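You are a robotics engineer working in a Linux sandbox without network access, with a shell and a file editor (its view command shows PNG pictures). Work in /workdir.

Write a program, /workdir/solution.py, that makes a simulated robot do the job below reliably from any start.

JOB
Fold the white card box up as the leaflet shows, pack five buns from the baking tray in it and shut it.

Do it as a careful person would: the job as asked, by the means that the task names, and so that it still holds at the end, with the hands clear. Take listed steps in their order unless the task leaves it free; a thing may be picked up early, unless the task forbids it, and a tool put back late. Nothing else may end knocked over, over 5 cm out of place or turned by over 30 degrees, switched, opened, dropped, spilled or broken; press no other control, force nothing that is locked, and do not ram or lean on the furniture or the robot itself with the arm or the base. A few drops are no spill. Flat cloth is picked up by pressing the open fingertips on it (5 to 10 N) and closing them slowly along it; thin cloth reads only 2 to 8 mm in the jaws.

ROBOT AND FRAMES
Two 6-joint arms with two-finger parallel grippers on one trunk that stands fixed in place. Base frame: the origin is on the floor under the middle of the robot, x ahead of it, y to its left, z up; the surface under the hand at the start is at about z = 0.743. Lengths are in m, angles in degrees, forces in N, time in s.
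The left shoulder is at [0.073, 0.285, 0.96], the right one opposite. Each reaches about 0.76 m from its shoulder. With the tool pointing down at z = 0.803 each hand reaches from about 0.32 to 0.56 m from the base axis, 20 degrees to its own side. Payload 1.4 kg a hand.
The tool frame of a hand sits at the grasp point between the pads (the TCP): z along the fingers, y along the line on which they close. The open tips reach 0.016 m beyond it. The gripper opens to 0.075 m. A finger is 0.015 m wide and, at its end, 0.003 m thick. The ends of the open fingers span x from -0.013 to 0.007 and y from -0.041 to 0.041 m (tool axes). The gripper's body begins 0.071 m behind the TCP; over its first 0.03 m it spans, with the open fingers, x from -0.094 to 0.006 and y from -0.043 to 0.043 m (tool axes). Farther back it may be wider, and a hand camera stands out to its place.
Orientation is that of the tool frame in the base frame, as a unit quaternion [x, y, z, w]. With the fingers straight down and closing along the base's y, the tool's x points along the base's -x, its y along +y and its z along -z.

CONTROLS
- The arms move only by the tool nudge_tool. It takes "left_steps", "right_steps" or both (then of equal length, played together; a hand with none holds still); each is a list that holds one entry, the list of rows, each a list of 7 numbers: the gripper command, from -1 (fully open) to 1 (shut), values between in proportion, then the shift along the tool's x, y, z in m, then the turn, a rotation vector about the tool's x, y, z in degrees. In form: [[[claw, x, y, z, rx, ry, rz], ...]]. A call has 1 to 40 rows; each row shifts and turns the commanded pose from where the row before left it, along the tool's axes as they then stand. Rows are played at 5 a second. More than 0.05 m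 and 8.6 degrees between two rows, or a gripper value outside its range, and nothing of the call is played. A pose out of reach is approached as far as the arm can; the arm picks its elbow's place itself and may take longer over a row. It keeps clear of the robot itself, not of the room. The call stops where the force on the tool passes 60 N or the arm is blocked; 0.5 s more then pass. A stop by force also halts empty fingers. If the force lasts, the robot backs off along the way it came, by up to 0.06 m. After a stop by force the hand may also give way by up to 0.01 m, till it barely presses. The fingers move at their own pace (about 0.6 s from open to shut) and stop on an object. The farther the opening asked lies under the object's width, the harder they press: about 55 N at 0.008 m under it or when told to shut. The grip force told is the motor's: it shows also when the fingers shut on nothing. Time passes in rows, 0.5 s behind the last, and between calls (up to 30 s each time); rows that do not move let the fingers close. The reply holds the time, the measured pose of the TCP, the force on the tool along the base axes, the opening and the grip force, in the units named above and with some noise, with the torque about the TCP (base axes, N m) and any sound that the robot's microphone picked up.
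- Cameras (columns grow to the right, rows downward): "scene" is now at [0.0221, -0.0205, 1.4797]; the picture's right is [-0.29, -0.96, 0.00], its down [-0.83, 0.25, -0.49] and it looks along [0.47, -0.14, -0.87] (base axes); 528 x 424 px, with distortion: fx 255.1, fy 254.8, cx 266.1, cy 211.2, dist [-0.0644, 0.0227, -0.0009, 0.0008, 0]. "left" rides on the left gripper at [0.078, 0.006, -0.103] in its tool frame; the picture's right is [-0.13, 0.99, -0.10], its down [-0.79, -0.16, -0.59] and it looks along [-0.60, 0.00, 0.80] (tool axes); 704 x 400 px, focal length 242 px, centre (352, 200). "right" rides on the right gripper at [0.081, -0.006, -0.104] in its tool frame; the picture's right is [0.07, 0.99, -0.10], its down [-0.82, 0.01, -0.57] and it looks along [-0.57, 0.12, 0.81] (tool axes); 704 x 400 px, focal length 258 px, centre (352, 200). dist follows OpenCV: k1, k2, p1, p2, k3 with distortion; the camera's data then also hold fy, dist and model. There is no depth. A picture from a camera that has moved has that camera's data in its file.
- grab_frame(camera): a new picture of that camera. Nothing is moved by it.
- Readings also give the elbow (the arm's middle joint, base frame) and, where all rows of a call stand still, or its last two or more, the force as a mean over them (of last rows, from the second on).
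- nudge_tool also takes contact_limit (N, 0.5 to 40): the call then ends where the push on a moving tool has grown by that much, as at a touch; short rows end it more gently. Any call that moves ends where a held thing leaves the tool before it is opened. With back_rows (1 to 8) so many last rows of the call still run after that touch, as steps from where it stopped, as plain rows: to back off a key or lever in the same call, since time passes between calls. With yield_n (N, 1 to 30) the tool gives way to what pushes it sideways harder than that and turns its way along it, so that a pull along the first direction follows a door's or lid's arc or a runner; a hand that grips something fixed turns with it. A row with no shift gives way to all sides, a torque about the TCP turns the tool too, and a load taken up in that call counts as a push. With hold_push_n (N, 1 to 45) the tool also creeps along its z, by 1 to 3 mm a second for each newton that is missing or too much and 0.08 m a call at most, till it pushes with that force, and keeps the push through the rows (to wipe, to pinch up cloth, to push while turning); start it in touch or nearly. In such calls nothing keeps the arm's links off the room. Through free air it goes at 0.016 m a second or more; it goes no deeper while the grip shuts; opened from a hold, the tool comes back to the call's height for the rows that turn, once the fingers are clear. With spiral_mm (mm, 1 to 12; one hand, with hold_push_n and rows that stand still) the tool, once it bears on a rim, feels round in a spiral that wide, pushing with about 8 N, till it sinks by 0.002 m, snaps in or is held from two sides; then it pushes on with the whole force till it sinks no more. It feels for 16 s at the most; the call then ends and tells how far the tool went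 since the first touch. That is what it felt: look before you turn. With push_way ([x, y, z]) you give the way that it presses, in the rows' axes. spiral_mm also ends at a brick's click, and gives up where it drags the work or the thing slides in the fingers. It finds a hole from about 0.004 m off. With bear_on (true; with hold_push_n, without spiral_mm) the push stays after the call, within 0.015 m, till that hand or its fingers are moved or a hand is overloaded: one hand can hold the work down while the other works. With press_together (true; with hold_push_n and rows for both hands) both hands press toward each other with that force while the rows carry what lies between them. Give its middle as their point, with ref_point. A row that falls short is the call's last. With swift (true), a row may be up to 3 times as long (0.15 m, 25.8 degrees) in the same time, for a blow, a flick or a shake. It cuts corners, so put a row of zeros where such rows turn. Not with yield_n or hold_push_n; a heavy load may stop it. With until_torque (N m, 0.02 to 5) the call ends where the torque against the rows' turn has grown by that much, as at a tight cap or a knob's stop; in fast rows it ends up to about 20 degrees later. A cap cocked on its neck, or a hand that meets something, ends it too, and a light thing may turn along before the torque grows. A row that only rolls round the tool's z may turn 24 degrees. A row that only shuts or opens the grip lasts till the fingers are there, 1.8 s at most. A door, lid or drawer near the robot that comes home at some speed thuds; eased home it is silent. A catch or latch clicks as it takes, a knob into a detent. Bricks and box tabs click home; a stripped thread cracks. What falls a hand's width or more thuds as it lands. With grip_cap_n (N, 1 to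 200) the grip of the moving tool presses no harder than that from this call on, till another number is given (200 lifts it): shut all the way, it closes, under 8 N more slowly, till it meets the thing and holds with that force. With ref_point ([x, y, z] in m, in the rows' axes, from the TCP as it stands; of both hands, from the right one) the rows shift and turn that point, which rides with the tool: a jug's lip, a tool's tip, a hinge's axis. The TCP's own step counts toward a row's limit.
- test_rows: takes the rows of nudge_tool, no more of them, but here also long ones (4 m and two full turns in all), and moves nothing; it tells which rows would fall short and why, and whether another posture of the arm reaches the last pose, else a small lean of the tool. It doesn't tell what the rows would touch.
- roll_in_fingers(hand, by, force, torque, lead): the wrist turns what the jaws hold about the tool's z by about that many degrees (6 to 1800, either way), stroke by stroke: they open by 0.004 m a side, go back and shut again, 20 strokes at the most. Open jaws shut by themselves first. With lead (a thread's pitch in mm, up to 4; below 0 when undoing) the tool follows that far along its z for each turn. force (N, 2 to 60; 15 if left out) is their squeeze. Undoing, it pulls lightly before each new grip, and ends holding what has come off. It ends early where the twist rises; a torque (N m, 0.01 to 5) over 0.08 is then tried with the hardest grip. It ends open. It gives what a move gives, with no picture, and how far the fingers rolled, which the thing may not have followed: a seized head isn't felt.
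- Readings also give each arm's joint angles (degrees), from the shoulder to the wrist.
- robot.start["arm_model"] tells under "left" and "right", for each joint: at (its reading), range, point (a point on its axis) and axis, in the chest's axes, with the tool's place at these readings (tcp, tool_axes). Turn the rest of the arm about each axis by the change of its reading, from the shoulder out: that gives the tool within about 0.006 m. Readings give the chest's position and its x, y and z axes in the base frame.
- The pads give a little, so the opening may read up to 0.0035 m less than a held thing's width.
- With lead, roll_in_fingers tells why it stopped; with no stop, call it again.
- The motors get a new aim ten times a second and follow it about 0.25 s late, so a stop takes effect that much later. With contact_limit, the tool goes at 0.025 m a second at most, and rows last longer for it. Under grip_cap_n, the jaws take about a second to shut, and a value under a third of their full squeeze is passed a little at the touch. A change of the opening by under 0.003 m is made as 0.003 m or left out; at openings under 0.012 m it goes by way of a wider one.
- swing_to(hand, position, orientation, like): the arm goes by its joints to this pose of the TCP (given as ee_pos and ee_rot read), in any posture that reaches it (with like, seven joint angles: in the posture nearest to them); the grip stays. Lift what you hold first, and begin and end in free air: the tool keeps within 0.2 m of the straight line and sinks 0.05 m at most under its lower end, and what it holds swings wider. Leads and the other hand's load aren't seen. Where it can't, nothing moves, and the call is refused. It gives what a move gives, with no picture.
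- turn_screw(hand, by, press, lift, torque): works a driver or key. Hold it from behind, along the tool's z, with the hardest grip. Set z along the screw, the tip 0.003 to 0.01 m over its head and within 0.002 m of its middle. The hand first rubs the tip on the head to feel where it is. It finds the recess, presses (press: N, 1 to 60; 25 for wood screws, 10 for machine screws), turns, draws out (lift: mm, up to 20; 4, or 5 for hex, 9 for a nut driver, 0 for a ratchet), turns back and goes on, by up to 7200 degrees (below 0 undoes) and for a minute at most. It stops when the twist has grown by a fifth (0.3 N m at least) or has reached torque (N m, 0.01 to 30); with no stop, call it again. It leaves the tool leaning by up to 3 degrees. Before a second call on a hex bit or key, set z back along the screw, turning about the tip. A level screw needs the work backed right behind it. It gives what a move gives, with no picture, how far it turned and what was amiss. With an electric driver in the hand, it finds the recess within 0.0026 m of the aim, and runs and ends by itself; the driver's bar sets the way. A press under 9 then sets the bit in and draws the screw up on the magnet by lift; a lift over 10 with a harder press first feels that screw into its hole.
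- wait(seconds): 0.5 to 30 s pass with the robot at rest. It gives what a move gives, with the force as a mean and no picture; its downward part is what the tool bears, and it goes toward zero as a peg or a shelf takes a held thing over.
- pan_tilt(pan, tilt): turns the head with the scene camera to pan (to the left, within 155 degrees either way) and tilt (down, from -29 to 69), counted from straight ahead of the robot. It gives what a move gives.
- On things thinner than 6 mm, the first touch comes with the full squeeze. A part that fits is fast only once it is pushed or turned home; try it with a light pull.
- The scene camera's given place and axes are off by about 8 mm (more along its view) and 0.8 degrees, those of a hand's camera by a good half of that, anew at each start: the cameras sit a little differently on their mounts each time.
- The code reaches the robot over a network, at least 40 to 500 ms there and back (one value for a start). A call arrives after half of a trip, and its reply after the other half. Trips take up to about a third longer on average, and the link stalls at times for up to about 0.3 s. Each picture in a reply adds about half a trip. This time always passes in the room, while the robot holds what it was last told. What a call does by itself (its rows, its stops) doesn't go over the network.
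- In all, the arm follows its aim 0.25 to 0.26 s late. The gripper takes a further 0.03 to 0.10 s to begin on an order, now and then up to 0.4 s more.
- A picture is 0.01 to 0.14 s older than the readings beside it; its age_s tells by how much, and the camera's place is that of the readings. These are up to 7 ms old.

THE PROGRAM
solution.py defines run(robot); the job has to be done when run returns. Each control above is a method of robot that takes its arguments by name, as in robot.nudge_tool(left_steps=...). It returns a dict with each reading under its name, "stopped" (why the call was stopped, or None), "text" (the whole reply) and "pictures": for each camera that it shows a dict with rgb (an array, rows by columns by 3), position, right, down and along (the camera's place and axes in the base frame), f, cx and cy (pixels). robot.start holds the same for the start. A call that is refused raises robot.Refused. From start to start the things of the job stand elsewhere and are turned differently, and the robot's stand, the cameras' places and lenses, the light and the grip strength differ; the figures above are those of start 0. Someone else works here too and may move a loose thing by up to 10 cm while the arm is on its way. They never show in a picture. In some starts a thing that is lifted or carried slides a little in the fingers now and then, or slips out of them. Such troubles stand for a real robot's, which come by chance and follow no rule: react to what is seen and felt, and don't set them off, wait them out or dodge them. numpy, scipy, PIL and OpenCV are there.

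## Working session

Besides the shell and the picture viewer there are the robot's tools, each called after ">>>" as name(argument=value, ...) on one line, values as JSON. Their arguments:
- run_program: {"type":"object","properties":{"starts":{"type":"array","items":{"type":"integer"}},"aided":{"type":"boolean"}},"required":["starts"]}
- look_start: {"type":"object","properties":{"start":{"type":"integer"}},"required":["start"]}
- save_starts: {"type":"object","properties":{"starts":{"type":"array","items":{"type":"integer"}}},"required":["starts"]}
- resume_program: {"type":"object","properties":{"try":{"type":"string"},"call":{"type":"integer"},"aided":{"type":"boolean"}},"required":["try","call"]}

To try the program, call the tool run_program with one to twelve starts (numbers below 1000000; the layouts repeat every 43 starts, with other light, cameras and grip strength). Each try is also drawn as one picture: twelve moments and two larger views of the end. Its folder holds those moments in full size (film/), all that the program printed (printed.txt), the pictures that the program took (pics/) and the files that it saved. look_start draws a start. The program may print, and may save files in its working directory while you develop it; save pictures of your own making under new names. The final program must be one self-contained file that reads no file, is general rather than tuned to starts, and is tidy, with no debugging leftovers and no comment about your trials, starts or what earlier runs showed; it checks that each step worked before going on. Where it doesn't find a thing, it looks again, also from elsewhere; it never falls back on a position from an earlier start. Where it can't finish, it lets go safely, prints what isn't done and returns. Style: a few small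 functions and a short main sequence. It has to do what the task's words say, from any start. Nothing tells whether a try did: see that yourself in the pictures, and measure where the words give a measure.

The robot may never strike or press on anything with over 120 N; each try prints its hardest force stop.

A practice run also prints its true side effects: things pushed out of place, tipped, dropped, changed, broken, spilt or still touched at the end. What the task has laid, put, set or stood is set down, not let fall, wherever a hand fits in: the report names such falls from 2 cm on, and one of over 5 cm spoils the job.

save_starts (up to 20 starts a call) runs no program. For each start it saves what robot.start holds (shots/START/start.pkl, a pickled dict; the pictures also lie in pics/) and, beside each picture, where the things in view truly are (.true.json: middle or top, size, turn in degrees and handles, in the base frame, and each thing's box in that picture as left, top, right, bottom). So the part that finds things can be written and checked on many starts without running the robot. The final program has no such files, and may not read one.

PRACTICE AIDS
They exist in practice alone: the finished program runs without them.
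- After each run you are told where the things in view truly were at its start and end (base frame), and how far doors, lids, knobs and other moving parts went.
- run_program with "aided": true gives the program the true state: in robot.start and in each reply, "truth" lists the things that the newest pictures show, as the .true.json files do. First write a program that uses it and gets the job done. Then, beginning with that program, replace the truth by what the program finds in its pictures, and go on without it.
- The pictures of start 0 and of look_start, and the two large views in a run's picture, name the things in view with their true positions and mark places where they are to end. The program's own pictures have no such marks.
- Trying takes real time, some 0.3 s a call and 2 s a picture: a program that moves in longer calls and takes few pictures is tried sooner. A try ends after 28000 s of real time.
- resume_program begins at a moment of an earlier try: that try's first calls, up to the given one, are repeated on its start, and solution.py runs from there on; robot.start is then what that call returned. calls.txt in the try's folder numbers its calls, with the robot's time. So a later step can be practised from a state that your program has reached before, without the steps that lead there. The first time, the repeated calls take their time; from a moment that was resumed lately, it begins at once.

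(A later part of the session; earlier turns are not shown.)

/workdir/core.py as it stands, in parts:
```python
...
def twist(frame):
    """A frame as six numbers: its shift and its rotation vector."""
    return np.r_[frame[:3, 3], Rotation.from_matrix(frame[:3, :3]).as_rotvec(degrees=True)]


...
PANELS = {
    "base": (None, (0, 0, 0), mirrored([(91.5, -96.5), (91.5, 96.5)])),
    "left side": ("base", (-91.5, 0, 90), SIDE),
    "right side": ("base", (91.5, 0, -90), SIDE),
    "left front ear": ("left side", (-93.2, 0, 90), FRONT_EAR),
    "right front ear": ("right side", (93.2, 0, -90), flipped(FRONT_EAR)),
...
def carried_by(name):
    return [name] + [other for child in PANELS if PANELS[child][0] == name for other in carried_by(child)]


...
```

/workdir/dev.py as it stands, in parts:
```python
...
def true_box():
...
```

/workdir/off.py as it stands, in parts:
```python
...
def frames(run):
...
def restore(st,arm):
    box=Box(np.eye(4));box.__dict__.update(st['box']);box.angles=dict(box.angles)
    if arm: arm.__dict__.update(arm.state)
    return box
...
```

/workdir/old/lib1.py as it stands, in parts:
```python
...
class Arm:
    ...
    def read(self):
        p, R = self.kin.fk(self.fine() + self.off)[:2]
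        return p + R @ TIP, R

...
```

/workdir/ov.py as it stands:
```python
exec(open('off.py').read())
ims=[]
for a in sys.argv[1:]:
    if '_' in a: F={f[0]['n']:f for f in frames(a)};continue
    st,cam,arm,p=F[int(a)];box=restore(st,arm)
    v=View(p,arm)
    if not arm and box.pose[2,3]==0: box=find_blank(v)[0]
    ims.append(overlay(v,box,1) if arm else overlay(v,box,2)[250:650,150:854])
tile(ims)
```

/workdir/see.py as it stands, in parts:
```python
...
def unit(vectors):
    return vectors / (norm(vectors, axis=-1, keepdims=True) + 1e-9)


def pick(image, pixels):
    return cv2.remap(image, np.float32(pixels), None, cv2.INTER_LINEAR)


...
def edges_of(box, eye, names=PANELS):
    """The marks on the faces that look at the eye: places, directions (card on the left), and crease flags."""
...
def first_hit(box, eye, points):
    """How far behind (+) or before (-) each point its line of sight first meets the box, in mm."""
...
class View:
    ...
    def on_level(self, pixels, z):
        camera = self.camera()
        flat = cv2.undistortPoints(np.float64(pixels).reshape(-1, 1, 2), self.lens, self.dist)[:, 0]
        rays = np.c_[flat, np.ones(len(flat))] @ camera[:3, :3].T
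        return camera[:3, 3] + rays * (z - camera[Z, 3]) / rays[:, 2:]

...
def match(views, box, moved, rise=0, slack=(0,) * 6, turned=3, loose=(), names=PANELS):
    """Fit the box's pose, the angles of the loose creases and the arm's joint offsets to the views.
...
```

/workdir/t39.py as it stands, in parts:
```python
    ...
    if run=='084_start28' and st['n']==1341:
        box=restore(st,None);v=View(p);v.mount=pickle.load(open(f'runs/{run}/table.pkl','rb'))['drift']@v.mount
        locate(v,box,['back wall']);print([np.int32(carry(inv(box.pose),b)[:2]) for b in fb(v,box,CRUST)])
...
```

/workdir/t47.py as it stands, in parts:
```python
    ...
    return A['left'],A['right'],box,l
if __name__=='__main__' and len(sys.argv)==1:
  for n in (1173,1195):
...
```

>>> run_program(starts=[14], aided=true)

```text
start 14: the program ran to its end; ended at 14 s after 44 calls; force stops 0; side effects: none; picture: runs/093_start14/film.png
truly, at the start (base frame, m): white card box middle [0.291, 0.188, 0.741], turned -2.0 degrees; bun middle [0.249, -0.287, 0.756], turned 77.0 degrees; white card box inside top [0.291, 0.19, 0.743], turned -2.0 degrees; bun middle [0.328, -0.231, 0.756], turned -49.0 degrees; bun middle [0.33, -0.138, 0.756], turned 80.0 degrees; bun middle [0.419, -0.149, 0.756], turned 74.0 degrees; bun middle [0.35, -0.293, 0.756], turned 60.0 degrees; white card box wall top middle [0.287, 0.039, 0.741], turned to -0.0 degrees (shut 90.0, open 0.0); white card box inner wall middle [0.286, 0.012, 0.741], turned to 0.0 degrees (shut 90.0, open 0.0); white card box front wall middle [0.288, 0.067, 0.741], turned to -0.0 degrees (shut 90.0, open 0.0); baking tray middle [0.335, -0.219, 0.744], turned 157.0 degrees; white card box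 left front ear middle [0.172, 0.069, 0.741], turned to -0.0 degrees (shut 90.0, open 0.0); white card box right front ear middle [0.404, 0.062, 0.741], turned to -0.0 degrees (shut 90.0, open 0.0); white card box left side middle [0.175, 0.192, 0.741], turned to 0.0 degrees (shut 90.0, open 0.0); white card box right side middle [0.408, 0.185, 0.741], turned to 0.0 degrees (shut 90.0, open 0.0); white card box back wall middle [0.295, 0.309, 0.741], turned to -0.0 degrees (shut 90.0, open 0.0)
truly, at the end (base frame, m): white card box middle [0.291, 0.188, 0.741], turned -2.0 degrees; bun middle [0.249, -0.287, 0.756], turned 77.0 degrees; white card box inside top [0.291, 0.19, 0.743], turned -2.0 degrees; bun middle [0.328, -0.231, 0.756], turned -49.0 degrees; bun middle [0.33, -0.138, 0.756], turned 80.0 degrees; bun middle [0.419, -0.149, 0.756], turned 74.0 degrees; bun middle [0.35, -0.293, 0.756], turned 60.0 degrees; baking tray middle [0.335, -0.219, 0.744], turned 157.0 degrees; white card box lid flap middle [0.302, 0.537, 0.741], turned to 0.0 degrees (shut 90.0, open 0.0); white card box left lid wing middle [0.192, 0.432, 0.741], turned to 0.0 degrees (shut 90.0, open 0.0); white card box lid middle [0.298, 0.425, 0.741], turned to 0.0 degrees (shut 90.0, open 0.0); white card box right lid wing middle [0.405, 0.425, 0.741], turned to 0.0 degrees (shut 90.0, open 0.0); white card box back wall middle [0.295, 0.309, 0.741], turned to -0.0 degrees (shut 90.0, open 0.0); white card box left back ear middle [0.179, 0.312, 0.741], turned to 0.0 degrees (shut 90.0, open 0.0); white card box right back ear middle [0.411, 0.305, 0.741], turned to 0.0 degrees (shut 90.0, open 0.0); clay flower middle [0.439, 0.751, 0.772], turned -88.0 degrees
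truly, parts that move: white card box wall top turns from 90 (shut) to 0 (open) degrees: -0 at the start, -0 to -0 on the way, -0 at the end; white card box inner wall turns from 90 (shut) to 0 (open) degrees: 0 at the start, 0 to 0 on the way, 0 at the end; white card box front wall turns from 90 (shut) to 0 (open) degrees: -0 at the start, -0 to -0 on the way, -0 at the end; white card box left front ear turns from 90 (shut) to 0 (open) degrees: -0 at the start, -0 to -0 on the way, -0 at the end; white card box right front ear turns from 90 (shut) to 0 (open) degrees: -0 at the start, -0 to -0 on the way, -0 at the end; white card box left side turns from 90 (shut) to 0 (open) degrees: 0 at the start, 0 to 0 on the way, 0 at the end; white card box right side turns from 90 (shut) to 0 (open) degrees: 0 at the start, 0 to 0 on the way, 0 at the end; white card box back wall turns from 90 (shut) to 0 (open) degrees: -0 at the start, -0 to -0 on the way, -0 at the end
2 -8 x 235.0 room -9 the arm would meet the robot's b 0.007 [ -2.  -1. 166.   7. 102.  88.]
-170 30 0 0 x 195.0 room -25 the arm would meet the robot's b 0.005 [-41.  16. 145.  19.  90. -11.]
-170 30 20 0 x 285.0 room -2 the arm would meet the robot's b 0.003 [-30.  14. 149.  -2.  90.  -0.]
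-170 60 0 0 x 215.0 room -9 the arm would meet the robot's b 0.006 [-44.  18. 141.  20.  90.  16.]
-170 60 20 0 x 230.0 room -10 the arm would meet the robot's b 0.005 [-35.   6. 158.  -3.  98.  24.]
-170 75 0 0 x 220.0 room -10 the arm would meet the robot's b 0.006 [-45.  18. 142.  20.  90.  30.]
-170 75 20 0 x 225.0 room -13 the arm would meet the robot's b 0.007 [-34.   6. 158.   0. 103.  39.]
-170 90 0 0 x 220.0 room -12 the arm would meet the robot's b 0.007 [-47.  17. 143.  20.  90.  43.]
-170 90 20 0 x 220.0 room -12 the arm would meet the robot's b 0.007 [-34.   7. 157.   5. 106.  54.]
-170 105 0 0 x 240.0 room 10 the arm would meet the robot's b 0.008 [-46.  18. 142.  20.  90.  59.]
-170 105 20 0 x 235.0 room 14 the arm would meet the robot's b 0.004 [-31.  11. 151.  12. 109.  73.]
-170 90 12 8 x 215.0 room -3 the arm would meet the robot's b 0.003 [-37.  14. 146.  19. 104.  52.]
-170 90 12 -8 x 235.0 room -9 the arm would meet the robot's b 0.007 [-42.   8. 156.   2.  94.  48.]
-400 30 0 0 x 195.0 room -25 the arm would meet the robot's b 0.005 [ 24.  10. 154.  16.  90.  54.]
-400 30 20 0 x 220.0 room -66 the arm would meet the robot's b 0.005 [ 38.   5. 159.   9. 108.  67.]
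-400 60 0 0 x 215.0 room -9 the arm would meet the robot's b 0.006 [ 19.   9. 155.  16.  90.  79.]
-400 60 20 0 x 230.0 room -10 the arm would meet the robot's b 0.003 [ 37.  10. 151.  21. 110.  97.]
-400 75 0 0 x 220.0 room -10 the arm would meet the robot's b 0.006 [ 19.   8. 156.  16.  90.  94.]
-400 75 20 0 x 225.0 room -13 the arm would meet the robot's b 0.007 [ 37.  12. 149.  26. 108. 113.]
-400 90 0 0 x 220.0 room -12 the arm would meet the robot's b 0.007 [ 19.   6. 159.  15.  90. 109.]
-400 90 20 0 x 290.0 room 58 joint 6 at its end (1 is at the  0.006 [ 28.  22. 134.  33. 108. 119.]
-400 105 0 0 x 300.0 room 70 joint 6 at its end (1 is at the  0.006 [ 14.  17. 143.  20.  90. 119.]
-400 105 20 0 x 350.0 room 129 joint 6 at its end (1 is at the  0.04 [ 22.  32. 118.  43. 106. 129.]
-400 90 12 8 x 215.0 room -3 the arm would meet the robot's b 0.003 [ 28.  14. 147.  31.  97. 118.]
-400 90 12 -8 x 260.0 room 16 joint 6 at its end (1 is at the  0.007 [ 29.  10. 153.  17. 104. 119.]
```

```bash
cd /workdir && python3 ov.py 092_start20 1253 1256 1363 1366
```

```text
(no output)
```

View /workdir/v/a.png

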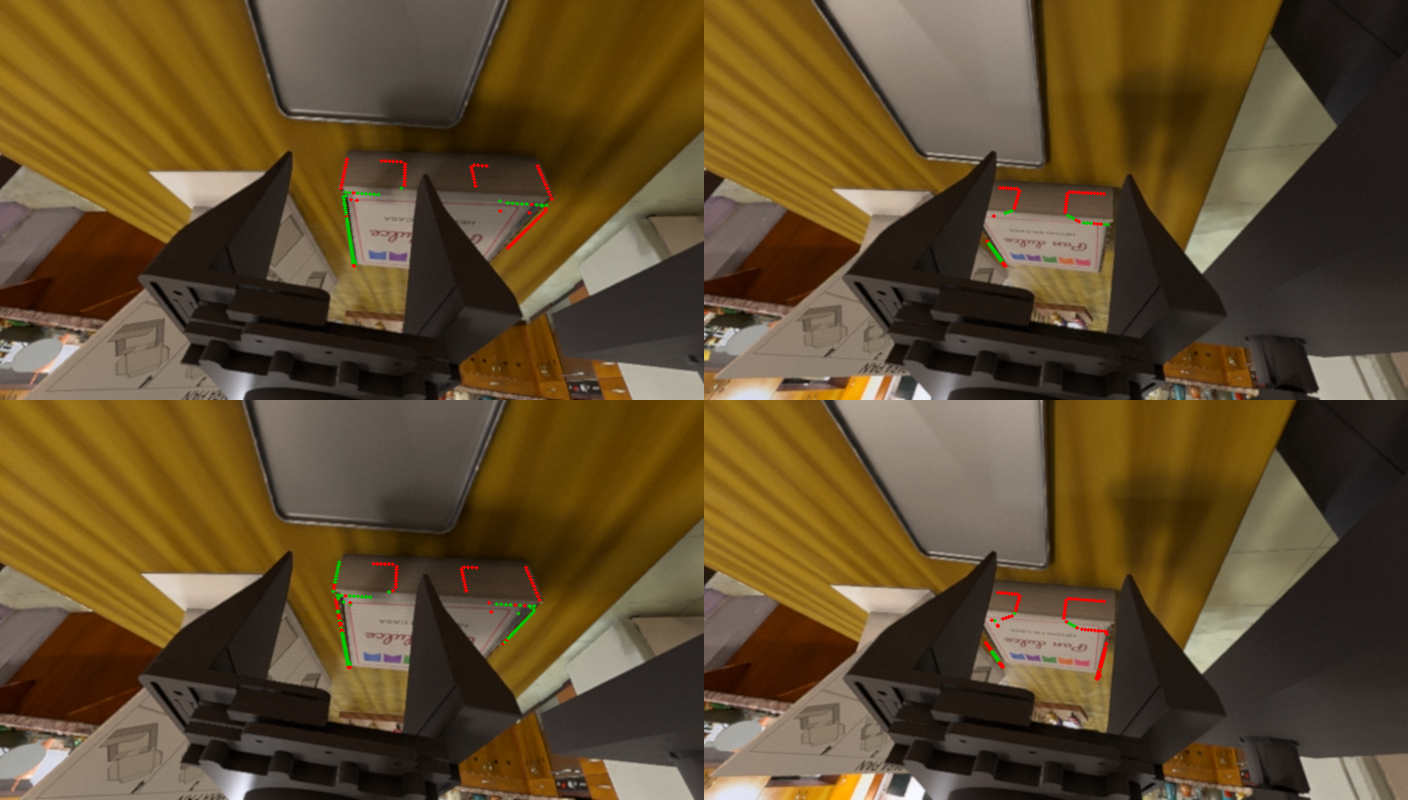

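```bash
cd /workdir && awk '/8 raise_the_back/{f=1} f' runs/092_start27/notes.txt | grep -E -B1 'approach' | sed 's/  */ /g; s/ off.*//; s/wt 89.*//' | cut -c1-150 | head -24; python3 ov.py 092_start20 1166 1276 092_start27 $(python3 - <<'E'
exec(open('off.py').read())
print(*[st['n'] for st,cam,arm,p in frames('092_start27') if cam=='right' and st['box']['angles']['back wall']>10 and st['right']['width']==0][:4])
E
)
```

```text
1148 1310s r [-2 9 75] err [-2 4 -2 0 0 0] w 44.3/0 | stops so far: 1
 approach 0.59 pose err [ 2.2 2.7 0.9 -0.9] 
--
1165 1343s l [38 54 42] err [ 1 -1 1 0 0 0] w 44.9/0 | stops so far: 1
 approach 0.73 pose err [-2.7 0.1 0.9 -0.7] 
--
1185 1378s r [-3 9 78] err [-3 4 1 0 0 0] w 44.3/0 F[-6 -5 0] g5 | stops so far: 1
 approach 0.56 pose err [ 0.8 2.4 0.9 -0.7] 
--
1205 1414s l [-34 54 40] err [ 3 -1 -1 0 0 0] w 44.1/0 | stops so far: 1
 approach 0.83 pose err [-1.8 -2. 0.9 -0.8] 
--
1231 1455s r [ 1 5 79] err [1 0 1 0 0 0] w 44.1/0 | stops so far: 1
 approach 0.51 pose err [ -0.7 -56.7 0.9 -0.8] 
--
1287 1567s l [41 57 44] err [4 2 3 0 0 0] w 44.7/0 | stops so far: 1
 approach 0.45 pose err [ 0.9 -44.8 0.9 2.2] 
--
1307 1603s r [ 3 5 74] err [3 0 1 0 0 0] w 44.1/0 | stops so far: 1
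 approach 0.48 pose err [ 0.9 -44.8 0.9 2.2] 
--
1330 1642s l [-37 53 41] err [ 0 -2 0 0 0 0] w 43.7/0 | stops so far: 1
 approach 0.76 pose err [-0.7 -0.9 0.9 -1.1] 
--
```

View /workdir/v/a.png

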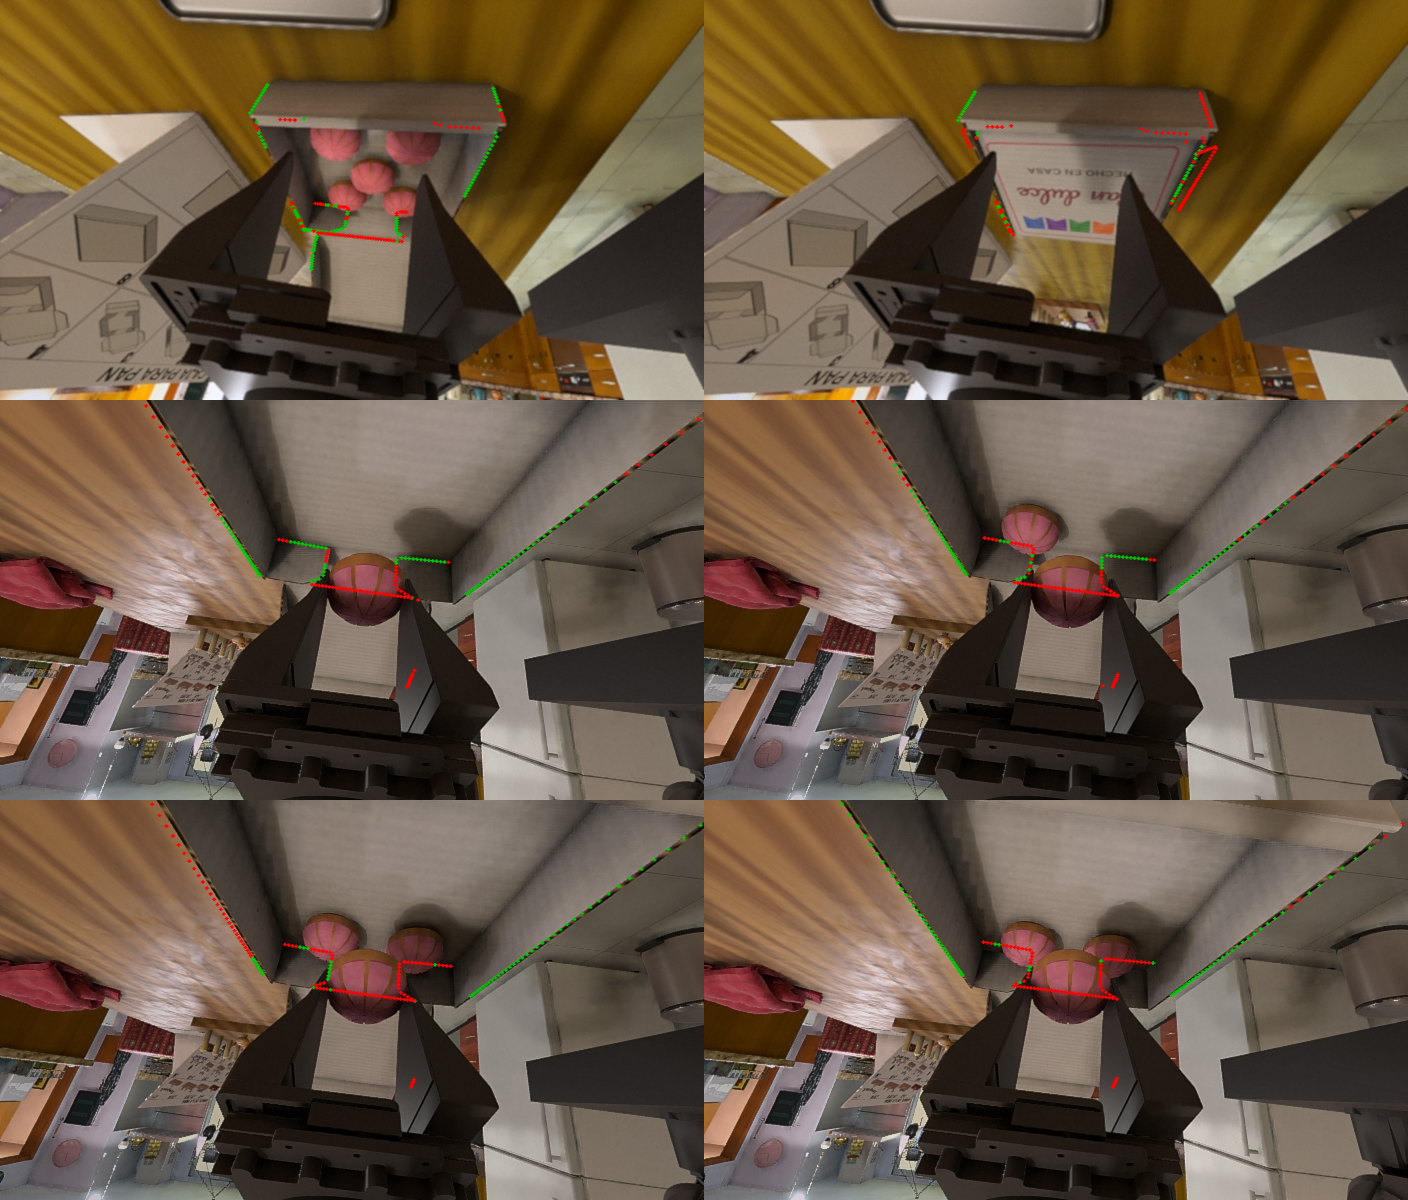

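```bash
cd /workdir && nproc && cat > t48.py <<'E'
import os;os.environ['OMP_NUM_THREADS']='1';os.environ['OPENBLAS_NUM_THREADS']='1'
exec(open('off.py').read())
import glob,multiprocessing as mp
cv2.setNumThreads(1)
old=View.marks
def new(self, box, names=PANELS, camera=None):
    camera = self.camera() if camera is None else camera
    eye = camera[:3, 3]
    points, ways, kinds = edges_of(box, eye, names)
    pixels = self.pixels(points, camera)
    across = unit((self.pixels(points + ways, camera) - pixels) @ [[0, 1], [-1, 0]])
    kinds[(kinds != 1) & np.isinf(first_hit(box, eye, points + 6 * unit(np.cross(ways, eye - points))))] = 3
    return pixels, across, np.int32(kinds), (first_hit(box, eye, points) > -4) & (kinds != 2) & (pick(self.clear, pixels[None])[0] > 0.99)
def job(run):
    out=[]
    for st,cam,arm,p in frames(run):
        if st['box']['angles']['left side']<30 or "" not in TRUE: continue
        if st['box']['angles']['back wall']<10 and st['n']%3: continue
        row=dict(run=run,n=st['n'],cam=cam,ang=st['box']['angles'],held=bool(arm and st[cam]['width']==0),inview="" in TRUE['now'])
        t=true_box()
        for k,m in (('old',old),('new',new)):
            View.marks=m
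            res=[]
            for moved in (6,20,45):
                box=restore(st,arm);v=View(p,arm)
                if not arm: v.mount=pickle.load(open(f'runs/{run}/table.pkl','rb'))['drift']@v.mount
                loose=list(box.loose)+['back wall']*(not arm)
                steady=[name for name in PANELS if not any(name in carried_by(other) for other in loose)]
                e0=twist(inv(t.pose)@box.pose)[[0,1,5]]
                try: s=match([v],box,moved,names=steady)
                except Exception as ex: s=-1
                res.append((s,*twist(inv(t.pose)@box.pose)[[0,1,5]]))
                if s>0.62: break
            row[k]=res;row['e0']=e0
            if arm: row['at']=(inv(box.pose)@arm.aim)[:3,3]
        out.append(row)
    return out
if __name__=='__main__':
    with mp.Pool(4) as P: R=sum(P.map(job,[r[5:] for r in sorted(glob.glob('runs/092*'))]),[])
    pickle.dump(R,open('loc.pkl','wb'));print(len(R))
E
time python3 t48.py
```

```text
2
787
real	7m16.291s
user	13m48.023s
sys	0m4.672s
```

```bash
cd /workdir && cat > t49.py <<'E'
import pickle,numpy as np
np.set_printoptions(precision=2,suppress=True,linewidth=200)
R=[r for r in pickle.load(open('loc.pkl','rb')) if r['inview'] and not ('28' in r['run'] and r['ang']['right lid wing']>80)]
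def phase(r):
    a=r['ang']
    return r['cam'][0]+' '+('shut' if a['lid']>50 else 'held' if r['held'] else 'pack' if a['back wall']>10 else 'wings' if a['front wall']>80 else 'front' if a['right front ear']>60 else 'sides')
for ph in sorted({phase(r) for r in R}):
    S=[r for r in R if phase(r)==ph]
    for k in ('old','new'):
        A=np.array([next((x for x in r[k] if x[0]>.5),(max(y[0] for y in r[k]),*r['e0'])) for r in S]);f=np.array([r[k][0][0] for r in S])
        e=np.hypot(A[:,1],A[:,2])[A[:,0]>.5]
        print(ph.ljust(8),k,len(S),'first',np.percentile(f,[5,25,50]),'fail',(A[:,0]<=.5).sum(),'err',np.percentile(e,[50,90,100]) if len(e) else '','n>10',(e>10).sum())
print()
for k in ('old','new'):
  print(k)
  for r in R:
    for i,x in enumerate(r[k]):
        if x[0]>.5:
            if i>0 or np.hypot(*x[1:3])>10: print(' ',r['run'][9:],r['n'],phase(r),np.round(r['e0']),np.round(r.get('at',0)),[round(y[0],2) for y in r[k]],np.round(x[1:]))
            break
E
python3 t49.py | sed 's/np.float64//g; s/  */ /g'
```

```text
l front old 110 first [0.71 0.76 0.79] fail 0 err [ 4.63 8.54 14.54] n>10 4
l front new 110 first [0.68 0.75 0.78] fail 0 err [ 4.55 8.52 15.05] n>10 3
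l held old 22 first [0.27 0.68 0.73] fail 1 err [3.06 6.29 8.58] n>10 0
l held new 22 first [0.24 0.69 0.74] fail 2 err [2.91 6.13 8.52] n>10 0
l pack old 44 first [0.07 0.66 0.73] fail 7 err [ 2.47 6.53 29.12] n>10 2
l pack new 44 first [0.11 0.7 0.75] fail 7 err [ 2.8 6.5 17.69] n>10 1
l sides old 136 first [0.7 0.78 0.83] fail 0 err [ 3.16 5.85 10.59] n>10 1
l sides new 136 first [0.69 0.77 0.82] fail 0 err [ 3.16 5.88 13.33] n>10 2
l wings old 155 first [0.7 0.8 0.87] fail 0 err [ 4.78 8.41 14.29] n>10 9
l wings new 155 first [0.7 0.8 0.87] fail 0 err [ 4.69 8.5 14.01] n>10 10
r front old 6 first [0.62 0.63 0.63] fail 0 err [ 5.75 12.16 13.47] n>10 2
r front new 6 first [0.58 0.65 0.7 ] fail 0 err [ 6.23 8.68 10.38] n>10 1
r held old 44 first [0.36 0.43 0.48] fail 20 err [ 7.93 15.32 60.49] n>10 7
r held new 44 first [0.37 0.44 0.51] fail 17 err [ 7.62 14.21 15.36] n>10 5
r pack old 111 first [0. 0. 0.41] fail 52 err [ 6.08 15.2 50.45] n>10 11
r pack new 111 first [0. 0. 0.58] fail 47 err [ 5.26 9.3 38.31] n>10 5
r shut old 17 first [0.53 0.66 0.68] fail 0 err [ 6.67 11.62 11.89] n>10 4
r shut new 17 first [0.56 0.65 0.67] fail 0 err [ 5.53 10.73 13.43] n>10 3
r sides old 15 first [0.37 0.45 0.67] fail 4 err [ 4.26 16.71 20.83] n>10 4
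r sides new 15 first [0.37 0.44 0.66] fail 4 err [ 4.26 16.74 20.83] n>10 4
s front old 2 first [0.64 0.67 0.72] fail 0 err [3.66 5.25 5.65] n>10 0
s front new 2 first [0.61 0.63 0.66] fail 0 err [1.95 3.36 3.71] n>10 0
s pack old 103 first [0.39 0.81 0.85] fail 6 err [ 6.22 10.6 14.33] n>10 12
s pack new 103 first [0.36 0.8 0.85] fail 6 err [ 6.64 9.75 11.7 ] n>10 9
s shut old 10 first [0.54 0.59 0.65] fail 0 err [ 5.89 10.96 12.52] n>10 2
s shut new 10 first [0.61 0.64 0.71] fail 0 err [ 8.47 9.44 10.3 ] n>10 1
s wings old 4 first [0.88 0.88 0.88] fail 0 err [4.73 4.76 4.77] n>10 0
s wings new 4 first [0.88 0.89 0.89] fail 0 err [4.66 4.68 4.68] n>10 0

old
 0 381 r sides [2. 1. 1.] [ 23. -167. 70.] [(0.62), (0.65)] [-10. -2. 2.]
 0 384 r sides [2. 1. 1.] [ -35. -136. 120.] [(0.67)] [-16. 3. 1.]
 0 699 r front [ 5. 11. 0.] [ 38. -138. 78.] [(0.68)] [ 5. 13. 0.]
 0 909 l wings [10. 1. 1.] [ 43. 407. 97.] [(0.92)] [11. 1. 1.]
 0 1053 l wings [12. 2. 1.] [103. 328. 97.] [(0.89)] [10. 2. 2.]
 0 1116 l wings [9. 4. 2.] [-100. 230. 22.] [(0.91)] [9. 4. 2.]
 0 1278 s pack [9. 4. 2.] 0 [(0.84)] [9. 5. 2.]
 0 1279 s pack [9. 4. 2.] 0 [(0.84)] [9. 5. 2.]
 0 1292 r held [ 9. 10. 2.] [ 1. 1. 78.] [(0.84)] [ 9. 11. 2.]
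 0 1297 s pack [ 9. 10. 2.] 0 [(0.84)] [9. 5. 2.]
 0 1319 s pack [8. 6. 2.] 0 [(0.84)] [9. 5. 1.]
 0 1342 s pack [-3. -1. 1.] 0 [(0.84)] [9. 5. 2.]
 0 1353 r held [10. 11. 2.] [-2. 1. 78.] [(0.6), (0.6), (0.6)] [10. 12. 2.]
 0 1362 s pack [10. 11. 2.] 0 [(0.85)] [9. 5. 2.]
 0 1395 r held [10. 10. 2.] [-2. -2. 80.] [(0.72)] [10. 12. 2.]
 0 1557 s pack [ 4. 12. 4.] 0 [(0.62), (0.62), (0.6)] [11. 6. 1.]
 0 1560 s pack [ 6. 11. 3.] 0 [(0.71)] [11. 9. 2.]
 0 1569 s shut [4. 5. 1.] 0 [(0.74)] [9. 6. 3.]
 10 327 l sides [-9. 4. -2.] [-30. 140. 96.] [(0.76)] [-10. 4. -2.]
 10 1047 l wings [-12. 7. -2.] [-15. 343. 96.] [(0.92)] [-10. 5. -2.]
 10 1050 l wings [-11. 7. -2.] [ 46. 406. 96.] [(0.93)] [-12. 7. -2.]
 10 1053 l wings [-11. 6. -2.] [ 93. 264. 23.] [(0.77)] [-11. 6. -2.]
 10 1128 l wings [-9. 5. -3.] [ 95. 329. 95.] [(0.84)] [-9. 9. -2.]
 10 1134 l wings [-9. 4. -2.] [ 79. 261. 27.] [(0.84)] [-9. 4. -2.]
 10 1191 l wings [-5. 3. -1.] [-154. 300. 97.] [(0.9)] [-13. 3. -2.]
 10 1301 r pack [-3. 7. -2.] [ -34. -363. 68.] [(0.56), (0.59), (0.6)] [ -7. -10. -3.]
 10 1522 s pack [-6. 5. -2.] 0 [(0.71)] [-1. 12. -1.]
 10 1525 s pack [-6. 5. -2.] 0 [(0.81)] [-0. 11. -2.]
 10 1534 s shut [ 0. 5. -1.] 0 [(0.79)] [-1. 13. -2.]
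 12 1111 r pack [-2. 5. -2.] [ -34. -378. 68.] [(0.4), (0.55), (0.55)] [ -9. -21. -3.]
 12 1114 r pack [-2. 5. -2.] [ -1. -383. 68.] [(0.44), (0.57), (0.56)] [ -6. -24. -2.]
 14 324 r sides [ 3. 0. -0.] [ -70. -135. 120.] [(0.58), (0.57), (0.57)] [ 9. 6. -1.]
 14 486 l front [-2. -3. 1.] [ -5. -309. 98.] [(0.8)] [-6. -8. 1.]
 14 1195 r pack [ 3. 4. -0.] [ -55. -371. 68.] [(0.2), (0.58), (0.48)] [-14. -49. -1.]
 2 1137 r pack [6. 0. 1.] [ 9. -394. 68.] [(0.27), (0.23), (0.57)] [ -3. -22. 1.]
 2 1177 r pack [ 6. -0. 1.] [ 41. -298. 68.] [(0.27), (0.27), (0.59)] [ 5. -17. 0.]
 20 336 r sides [-3. 1. -1.] [ -10. -158. 70.] [(0.38), (0.52), (0.51)] [ 17. -12. -4.]
 20 1253 r shut [-5. 6. -1.] [ 64. -177. 94.] [(0.67)] [-6. 10. -1.]
 20 1256 r shut [-8. 2. 0.] [ -44. -247. 102.] [(0.67)] [-10. -4. 0.]
 20 1363 r shut [-3. 4. 0.] [ 62. -181. 93.] [(0.54), (0.7)] [-9. 8. -0.]
 20 1366 r shut [-3. 13. 0.] [ -62. -255. 102.] [(0.53), (0.66)] [ 1. 12. 0.]
 27 1226 r held [ 2. 2. -1.] [ 1. 25. 77.] [(0.47), (0.59), (0.57)] [ 1. -14. -0.]
 27 1229 r held [ 1. -14. -0.] [-2. 35. 77.] [(0.42), (0.49), (0.53)] [ 2. -47. -1.]
 27 1232 r held [ -1. -57. -1.] [ 3. 21. 79.] [(0.48), (0.5), (0.5)] [ -1. -60. -1.]
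 27 1283 l pack [ 1. -45. 2.] [16. 5. 68.] [(0.31), (0.53), (0.87)] [ 1. -29. -1.]
 27 1323 l pack [ 1. -45. 2.] [ 7. -35. 68.] [(0.47), (0.66)] [ -0. -11. -1.]
 27 1328 l held [ 1. -45. 2.] [-35. 75. 41.] [(0.26), (0.16), (0.62)] [ 1. -2. -1.]
 27 1427 r held [ 1. 3. -1.] [ 42. -43. 80.] [(0.47), (0.51), (0.51)] [ 1. 3. -1.]
 35 1342 r pack [ 1. 12. 1.] [ 10. -109. 101.] [(0.68)] [-1. 15. 1.]
 35 1423 s pack [0. 9. 1.] 0 [(0.68)] [9. 6. 1.]
 35 1426 s pack [1. 7. 1.] 0 [(0.85)] [9. 7. 1.]
 8 489 l front [-3. -9. -0.] [ -1. -314. 95.] [(0.83)] [-10. -9. -0.]
 8 492 l front [-10. -7. -1.] [ 56. -240. 93.] [(0.65)] [-11. -10. -0.]
 8 1182 r pack [ 1. -6. 0.] [ 17. -294. 68.] [(0.31), (0.66)] [ 8. -16. -1.]
 8 1216 r pack [ 1. -6. 0.] [ 67. -357. 68.] [(0.65)] [ 2. -11. 0.]
 8 1224 r held [ 0. -10. -0.] [ 31. -61. 74.] [(0.56), (0.54), (0.14)] [ 0. -11. -1.]
 8 1316 r pack [ 1. -3. -0.] [ -2. -114. 100.] [(0.41), (0.55), (0.55)] [ 1. 13. -1.]
 8 1319 r pack [ 1. 14. -1.] [ 1. -113. 101.] [(0.57), (0.56), (0.57)] [ 2. 14. -1.]
 9 453 l front [-9. -1. 1.] [ -12. -310. 97.] [(0.73)] [-14. -4. 2.]
 9 597 r front [-6. 8. 0.] [ 42. -147. 66.] [(0.62), (0.15), (0.25)] [-7. 9. 0.]
new
 0 381 r sides [2. 1. 1.] [ 23. -167. 70.] [(0.62), (0.65)] [-10. -2. 2.]
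 0 384 r sides [2. 1. 1.] [ -35. -136. 120.] [(0.67)] [-16. 3. 1.]
 0 909 l wings [10. 1. 1.] [ 43. 407. 97.] [(0.92)] [11. 1. 1.]
 0 1053 l wings [12. 2. 1.] [103. 328. 97.] [(0.9)] [10. 2. 2.]
 0 1116 l wings [9. 4. 2.] [-100. 230. 22.] [(0.91)] [9. 4. 2.]
 0 1278 s pack [9. 4. 2.] 0 [(0.88)] [9. 5. 2.]
 0 1279 s pack [9. 4. 2.] 0 [(0.88)] [9. 5. 2.]
 0 1292 r held [ 9. 10. 2.] [ 1. 1. 78.] [(0.84)] [ 9. 11. 2.]
 0 1297 s pack [ 9. 10. 2.] 0 [(0.88)] [9. 5. 2.]
 0 1319 s pack [8. 6. 2.] 0 [(0.88)] [9. 5. 2.]
 0 1342 s pack [-3. -1. 1.] 0 [(0.87)] [9. 5. 2.]
 0 1353 r held [10. 11. 2.] [-2. 1. 78.] [(0.6), (0.6), (0.6)] [10. 12. 2.]
 0 1362 s pack [10. 11. 2.] 0 [(0.89)] [9. 5. 2.]
 0 1395 r held [10. 10. 2.] [-2. -2. 80.] [(0.72)] [10. 12. 2.]
 0 1557 s pack [ 4. 12. 4.] 0 [(0.66)] [10. 6. 2.]
 0 1560 s pack [ 6. 11. 3.] 0 [(0.7)] [10. 6. 1.]
 0 1569 s shut [4. 5. 1.] 0 [(0.8)] [9. 4. 2.]
 10 327 l sides [-9. 4. -2.] [-30. 140. 96.] [(0.76)] [-10. 4. -2.]
 10 1047 l wings [-12. 7. -2.] [-15. 343. 96.] [(0.92)] [-10. 5. -2.]
 10 1050 l wings [-11. 7. -2.] [ 46. 406. 96.] [(0.93)] [-12. 7. -2.]
 10 1053 l wings [-11. 6. -2.] [ 93. 264. 23.] [(0.77)] [-11. 6. -2.]
 10 1128 l wings [-9. 5. -3.] [ 95. 329. 95.] [(0.86)] [-9. 8. -2.]
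 10 1134 l wings [-9. 4. -2.] [ 79. 261. 27.] [(0.83)] [-9. 4. -2.]
 10 1191 l wings [-5. 3. -1.] [-154. 300. 97.] [(0.9)] [-13. 3. -2.]
 10 1242 l wings [-11. 3. -2.] [-92. 300. 94.] [(0.85)] [-9. 5. -2.]
 10 1429 r held [-6. 4. -1.] [-33. -42. 71.] [(0.48), (0.54), (0.56)] [-7. 3. -1.]
 14 324 r sides [ 3. 0. -0.] [ -70. -135. 120.] [(0.55), (0.56), (0.56)] [ 9. 6. -1.]
 14 1173 r pack [ 3. 4. -0.] [ -53. -373. 68.] [(0.28), (0.56), (0.36)] [-12. -36. 1.]
 14 1195 r pack [ 3. 4. -0.] [ -55. -371. 68.] [(0.27), (0.55), (0.39)] [ -9. -29. 0.]
 2 306 l sides [ 4. -2. 0.] [-53. -21. 99.] [(0.52), (0.72)] [13. -1. 2.]
 2 1318 s pack [ 2. 3. -0.] 0 [(0.63)] [ 8. 7. -0.]
 20 336 r sides [-3. 1. -1.] [ -10. -158. 70.] [(0.38), (0.52), (0.51)] [ 17. -12. -4.]
 20 1366 r shut [-3. 13. 0.] [ -62. -255. 102.] [(0.55), (0.56), (0.56)] [ 3. 11. 2.]
 27 1226 r held [ 2. 2. -1.] [ 1. 25. 77.] [(0.47), (0.59), (0.57)] [ 1. -14. -0.]
 27 1283 l pack [ 1. -45. 2.] [16. 5. 68.] [(0.66)] [ 1. -18. -2.]
 35 1310 r held [8. 3. 1.] [ 46. -48. 73.] [(0.45), (0.44), (0.52)] [-2. 6. 2.]
 8 489 l front [-3. -9. -0.] [ -1. -314. 95.] [(0.76)] [-8. -9. -2.]
 8 492 l front [-10. -7. -1.] [ 56. -240. 93.] [(0.62), (0.63)] [-12. -9. -0.]
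 8 1182 r pack [ 1. -6. 0.] [ 17. -294. 68.] [(0.42), (0.79)] [10. -3. -0.]
 8 1216 r pack [ 1. -6. 0.] [ 67. -357. 68.] [(0.78)] [ 4. -10. -1.]
 8 1219 r pack [ 1. -6. 0.] [ 79. -349. 68.] [(0.79)] [ 3. -11. -1.]
 8 1224 r held [ 0. -10. -0.] [ 31. -61. 74.] [(0.56), (0.54), (0.09)] [ 0. -11. -1.]
 8 1304 r held [ 1. -4. 0.] [-34. -59. 73.] [(0.37), (0.55), (0.35)] [ 0. 2. -1.]
 8 1406 r shut [ 7. 5. -0.] [-109. -197. 97.] [(0.68)] [10. -2. -0.]
 8 1409 r shut [ 1. 9. -0.] [ 69. -98. 102.] [(0.56), (0.67)] [ 2. 13. -1.]
 9 453 l front [-9. -1. 1.] [ -12. -310. 97.] [(0.66)] [-13. -3. 2.]
 9 597 r front [-6. 8. 0.] [ 42. -147. 66.] [(0.64)] [-8. 6. 0.]
```

```bash
cd /workdir && cat strokes.py | head -40; for s in 9 37 2 20; do echo == $s; python3 strokes.py 092_start$s | grep -E 'w ' | grep -E '[LR]w' | cut -c1-200; done
```

```text
# one line per lever stroke: width/angle(lateral error) per stage
import sys,pickle,re,numpy as np
exec(open('off.py').read())
run=sys.argv[1];lo,hi=(int(sys.argv[2]),int(sys.argv[3])) if len(sys.argv)>2 else (0,99999)
cur=None;ang={}
for line in open(f'runs/{run}/notes.txt'):
    w=line.split()
    if w[0].isdigit(): n=int(w[0])
    if w[0].isdigit() and '|' in line:
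        for k,v in re.findall(r' ([A-Za-z]{2,3})(-?\d+)',line.split('|')[1]): ang[k]=int(v)
    if not lo<=n<=hi: continue
    if w[0]=='approach': cur=[];a0=dict(ang);n0=n
    elif w[0].isdigit() and cur is not None and 'err' in line:
        e=[int(v) for v in re.search(r'err \[(.*?)\]',line)[1].split()]
        cur.append((float(re.search(r' w ([\d.]+)',line)[1]),dict(ang),e))
    elif w[0]=='look' and cur:
        ks=['Ls','Rs','fw','iw','fl','Lw','Rw']
        k=max(ks,key=lambda k:max(c[1].get(k,0) for c in cur)-min([c[1].get(k,0) for c in cur]+[a0.get(k,0)]))
        ax,sg={'Ls':(0,-1),'Rs':(0,1),'fw':(1,-1),'iw':(1,-1),'fl':(1,1),'Lw':(0,-1),'Rw':(0,1)}[k]
        print(n0,k,*[f"{c[0]:.0f}/{c[1].get(k,0)}{'+%d'%c[1].get('wt',0) if k=='iw' else ''}({sg*c[2][ax]})" for c in cur[:7]],'->',cur[-1][1].get(k,0),*re.findall(k+r' (-?\d+)/',line));cur=None
    elif w[0] in('##','!!'): print(line.strip()[:150])
== 9
937 Rw 74/0(-5) 69/0(-5) 66/2(-8) 66/6(-9) 61/6(-11) 56/6(-12) 51/6(-10) -> 6
968 Rw 75/6(-5) 66/6(-7) 66/4(-8) 66/8(-10) 66/15(-10) 65/22(-10) 64/32(-10) -> 28 22
999 Rw 75/28(-4) 60/28(-9) 55/51(-11) 48/66(-7) 41/73(-5) 75/39(2) 75/39(-1) -> 39 43
1022 Rw 75/39(-4) 61/39(-9) 54/65(-13) 40/95(-15) 21/136(-16) 13/156(-13) 12/119(-19) -> 89
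1056 Lw 75/0(11) 67/0(9) 66/4(8) 66/9(7) 65/15(6) 64/21(3) 63/31(2) -> 27
1087 Lw 75/27(11) 61/28(2) 56/52(-1) 50/70(-3) 43/86(-3) 75/47(3) 75/47(0) -> 47
== 37
776 Rw 73/0(-5) 64/0(-5) 64/5(-5) 64/10(-6) 63/16(-7) 63/22(-7) 61/32(-7) -> 27
807 Rw 75/27(-6) 62/27(-11) 54/51(-13) 49/62(-9) 43/70(-6) 75/36(2) 75/36(1) -> 36 39
830 Rw 75/36(-6) 61/37(-11) 52/66(-16) 36/98(-18) 19/139(-17) 14/152(-12) 75/86(1) -> 86
855 Rw 75/86(-6) 56/86(-13) 41/128(-19) 19/164(-21) 19/160(-12) 19/160(-12) 75/94(3) -> 94
887 Lw 75/0(10) 67/0(9) 66/5(8) 66/9(8) 66/16(6) 65/22(3) 64/31(2) -> 28
918 Lw 74/28(10) 62/28(2) 58/50(-1) 51/68(-3) 45/84(-3) 75/45(2) 75/45(-1) -> 45
== 2
793 Rw 74/0(-5) 67/0(-7) 66/3(-9) 65/8(-10) 65/15(-10) 64/21(-10) 63/31(-10) -> 20 24
824 Rw 75/20(-6) 62/20(-10) 59/43(-12) 53/59(-9) 46/69(-6) 75/36(3) 75/36(0) -> 36 39
847 Rw 75/36(-5) 61/37(-11) 52/67(-15) 31/104(-17) 20/134(-13) 14/150(-9) 75/83(3) -> 83
872 Rw 75/83(-5) 58/83(-11) 40/121(-18) 27/149(-14) 18/160(-12) 18/159(-8) 75/92(2) -> 92
904 Lw 75/0(10) 67/0(7) 67/3(6) 67/8(5) 66/15(5) 65/22(2) 64/31(0) -> 27
935 Lw 75/27(9) 63/28(1) 56/51(-2) 50/70(-2) 43/88(-4) 75/46(2) 75/46(-3) -> 46
958 Lw 75/46(10) 54/58(0) 37/95(-8) 21/148(-9) 16/113(17) 16/99(18) 74/84(-7) -> 84
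1017 Lw 75/84(10) 58/84(1) 38/127(-9) 20/161(-9) 18/159(-3) 18/159(-2) 75/92(1) -> 92 88
== 20
761 Rw 74/0(-4) 65/0(-7) 65/4(-8) 64/8(-9) 64/15(-9) 63/21(-9) 62/31(-8) -> 27 30
792 Rw 75/27(-6) 63/28(-11) 58/51(-13) 52/68(-10) 45/79(-9) 75/42(3) 75/42(-2) -> 42 45
815 Rw 75/42(-5) 60/43(-11) 49/75(-16) 28/116(-18) 14/156(-14) 14/156(-9) 75/90(1) -> 90
847 Lw 75/0(11) 66/0(8) 66/4(8) 66/9(7) 65/15(5) 64/22(5) 63/32(2) -> 29
878 Lw 75/29(10) 62/30(2) 56/54(-2) 48/72(-2) 40/88(0) 75/47(5) 75/47(0) -> 47
901 Lw 75/47(10) 54/58(1) 34/101(-9) 18/156(-8) 12/121(13) 14/115(24) 75/90(-10) -> 90
```

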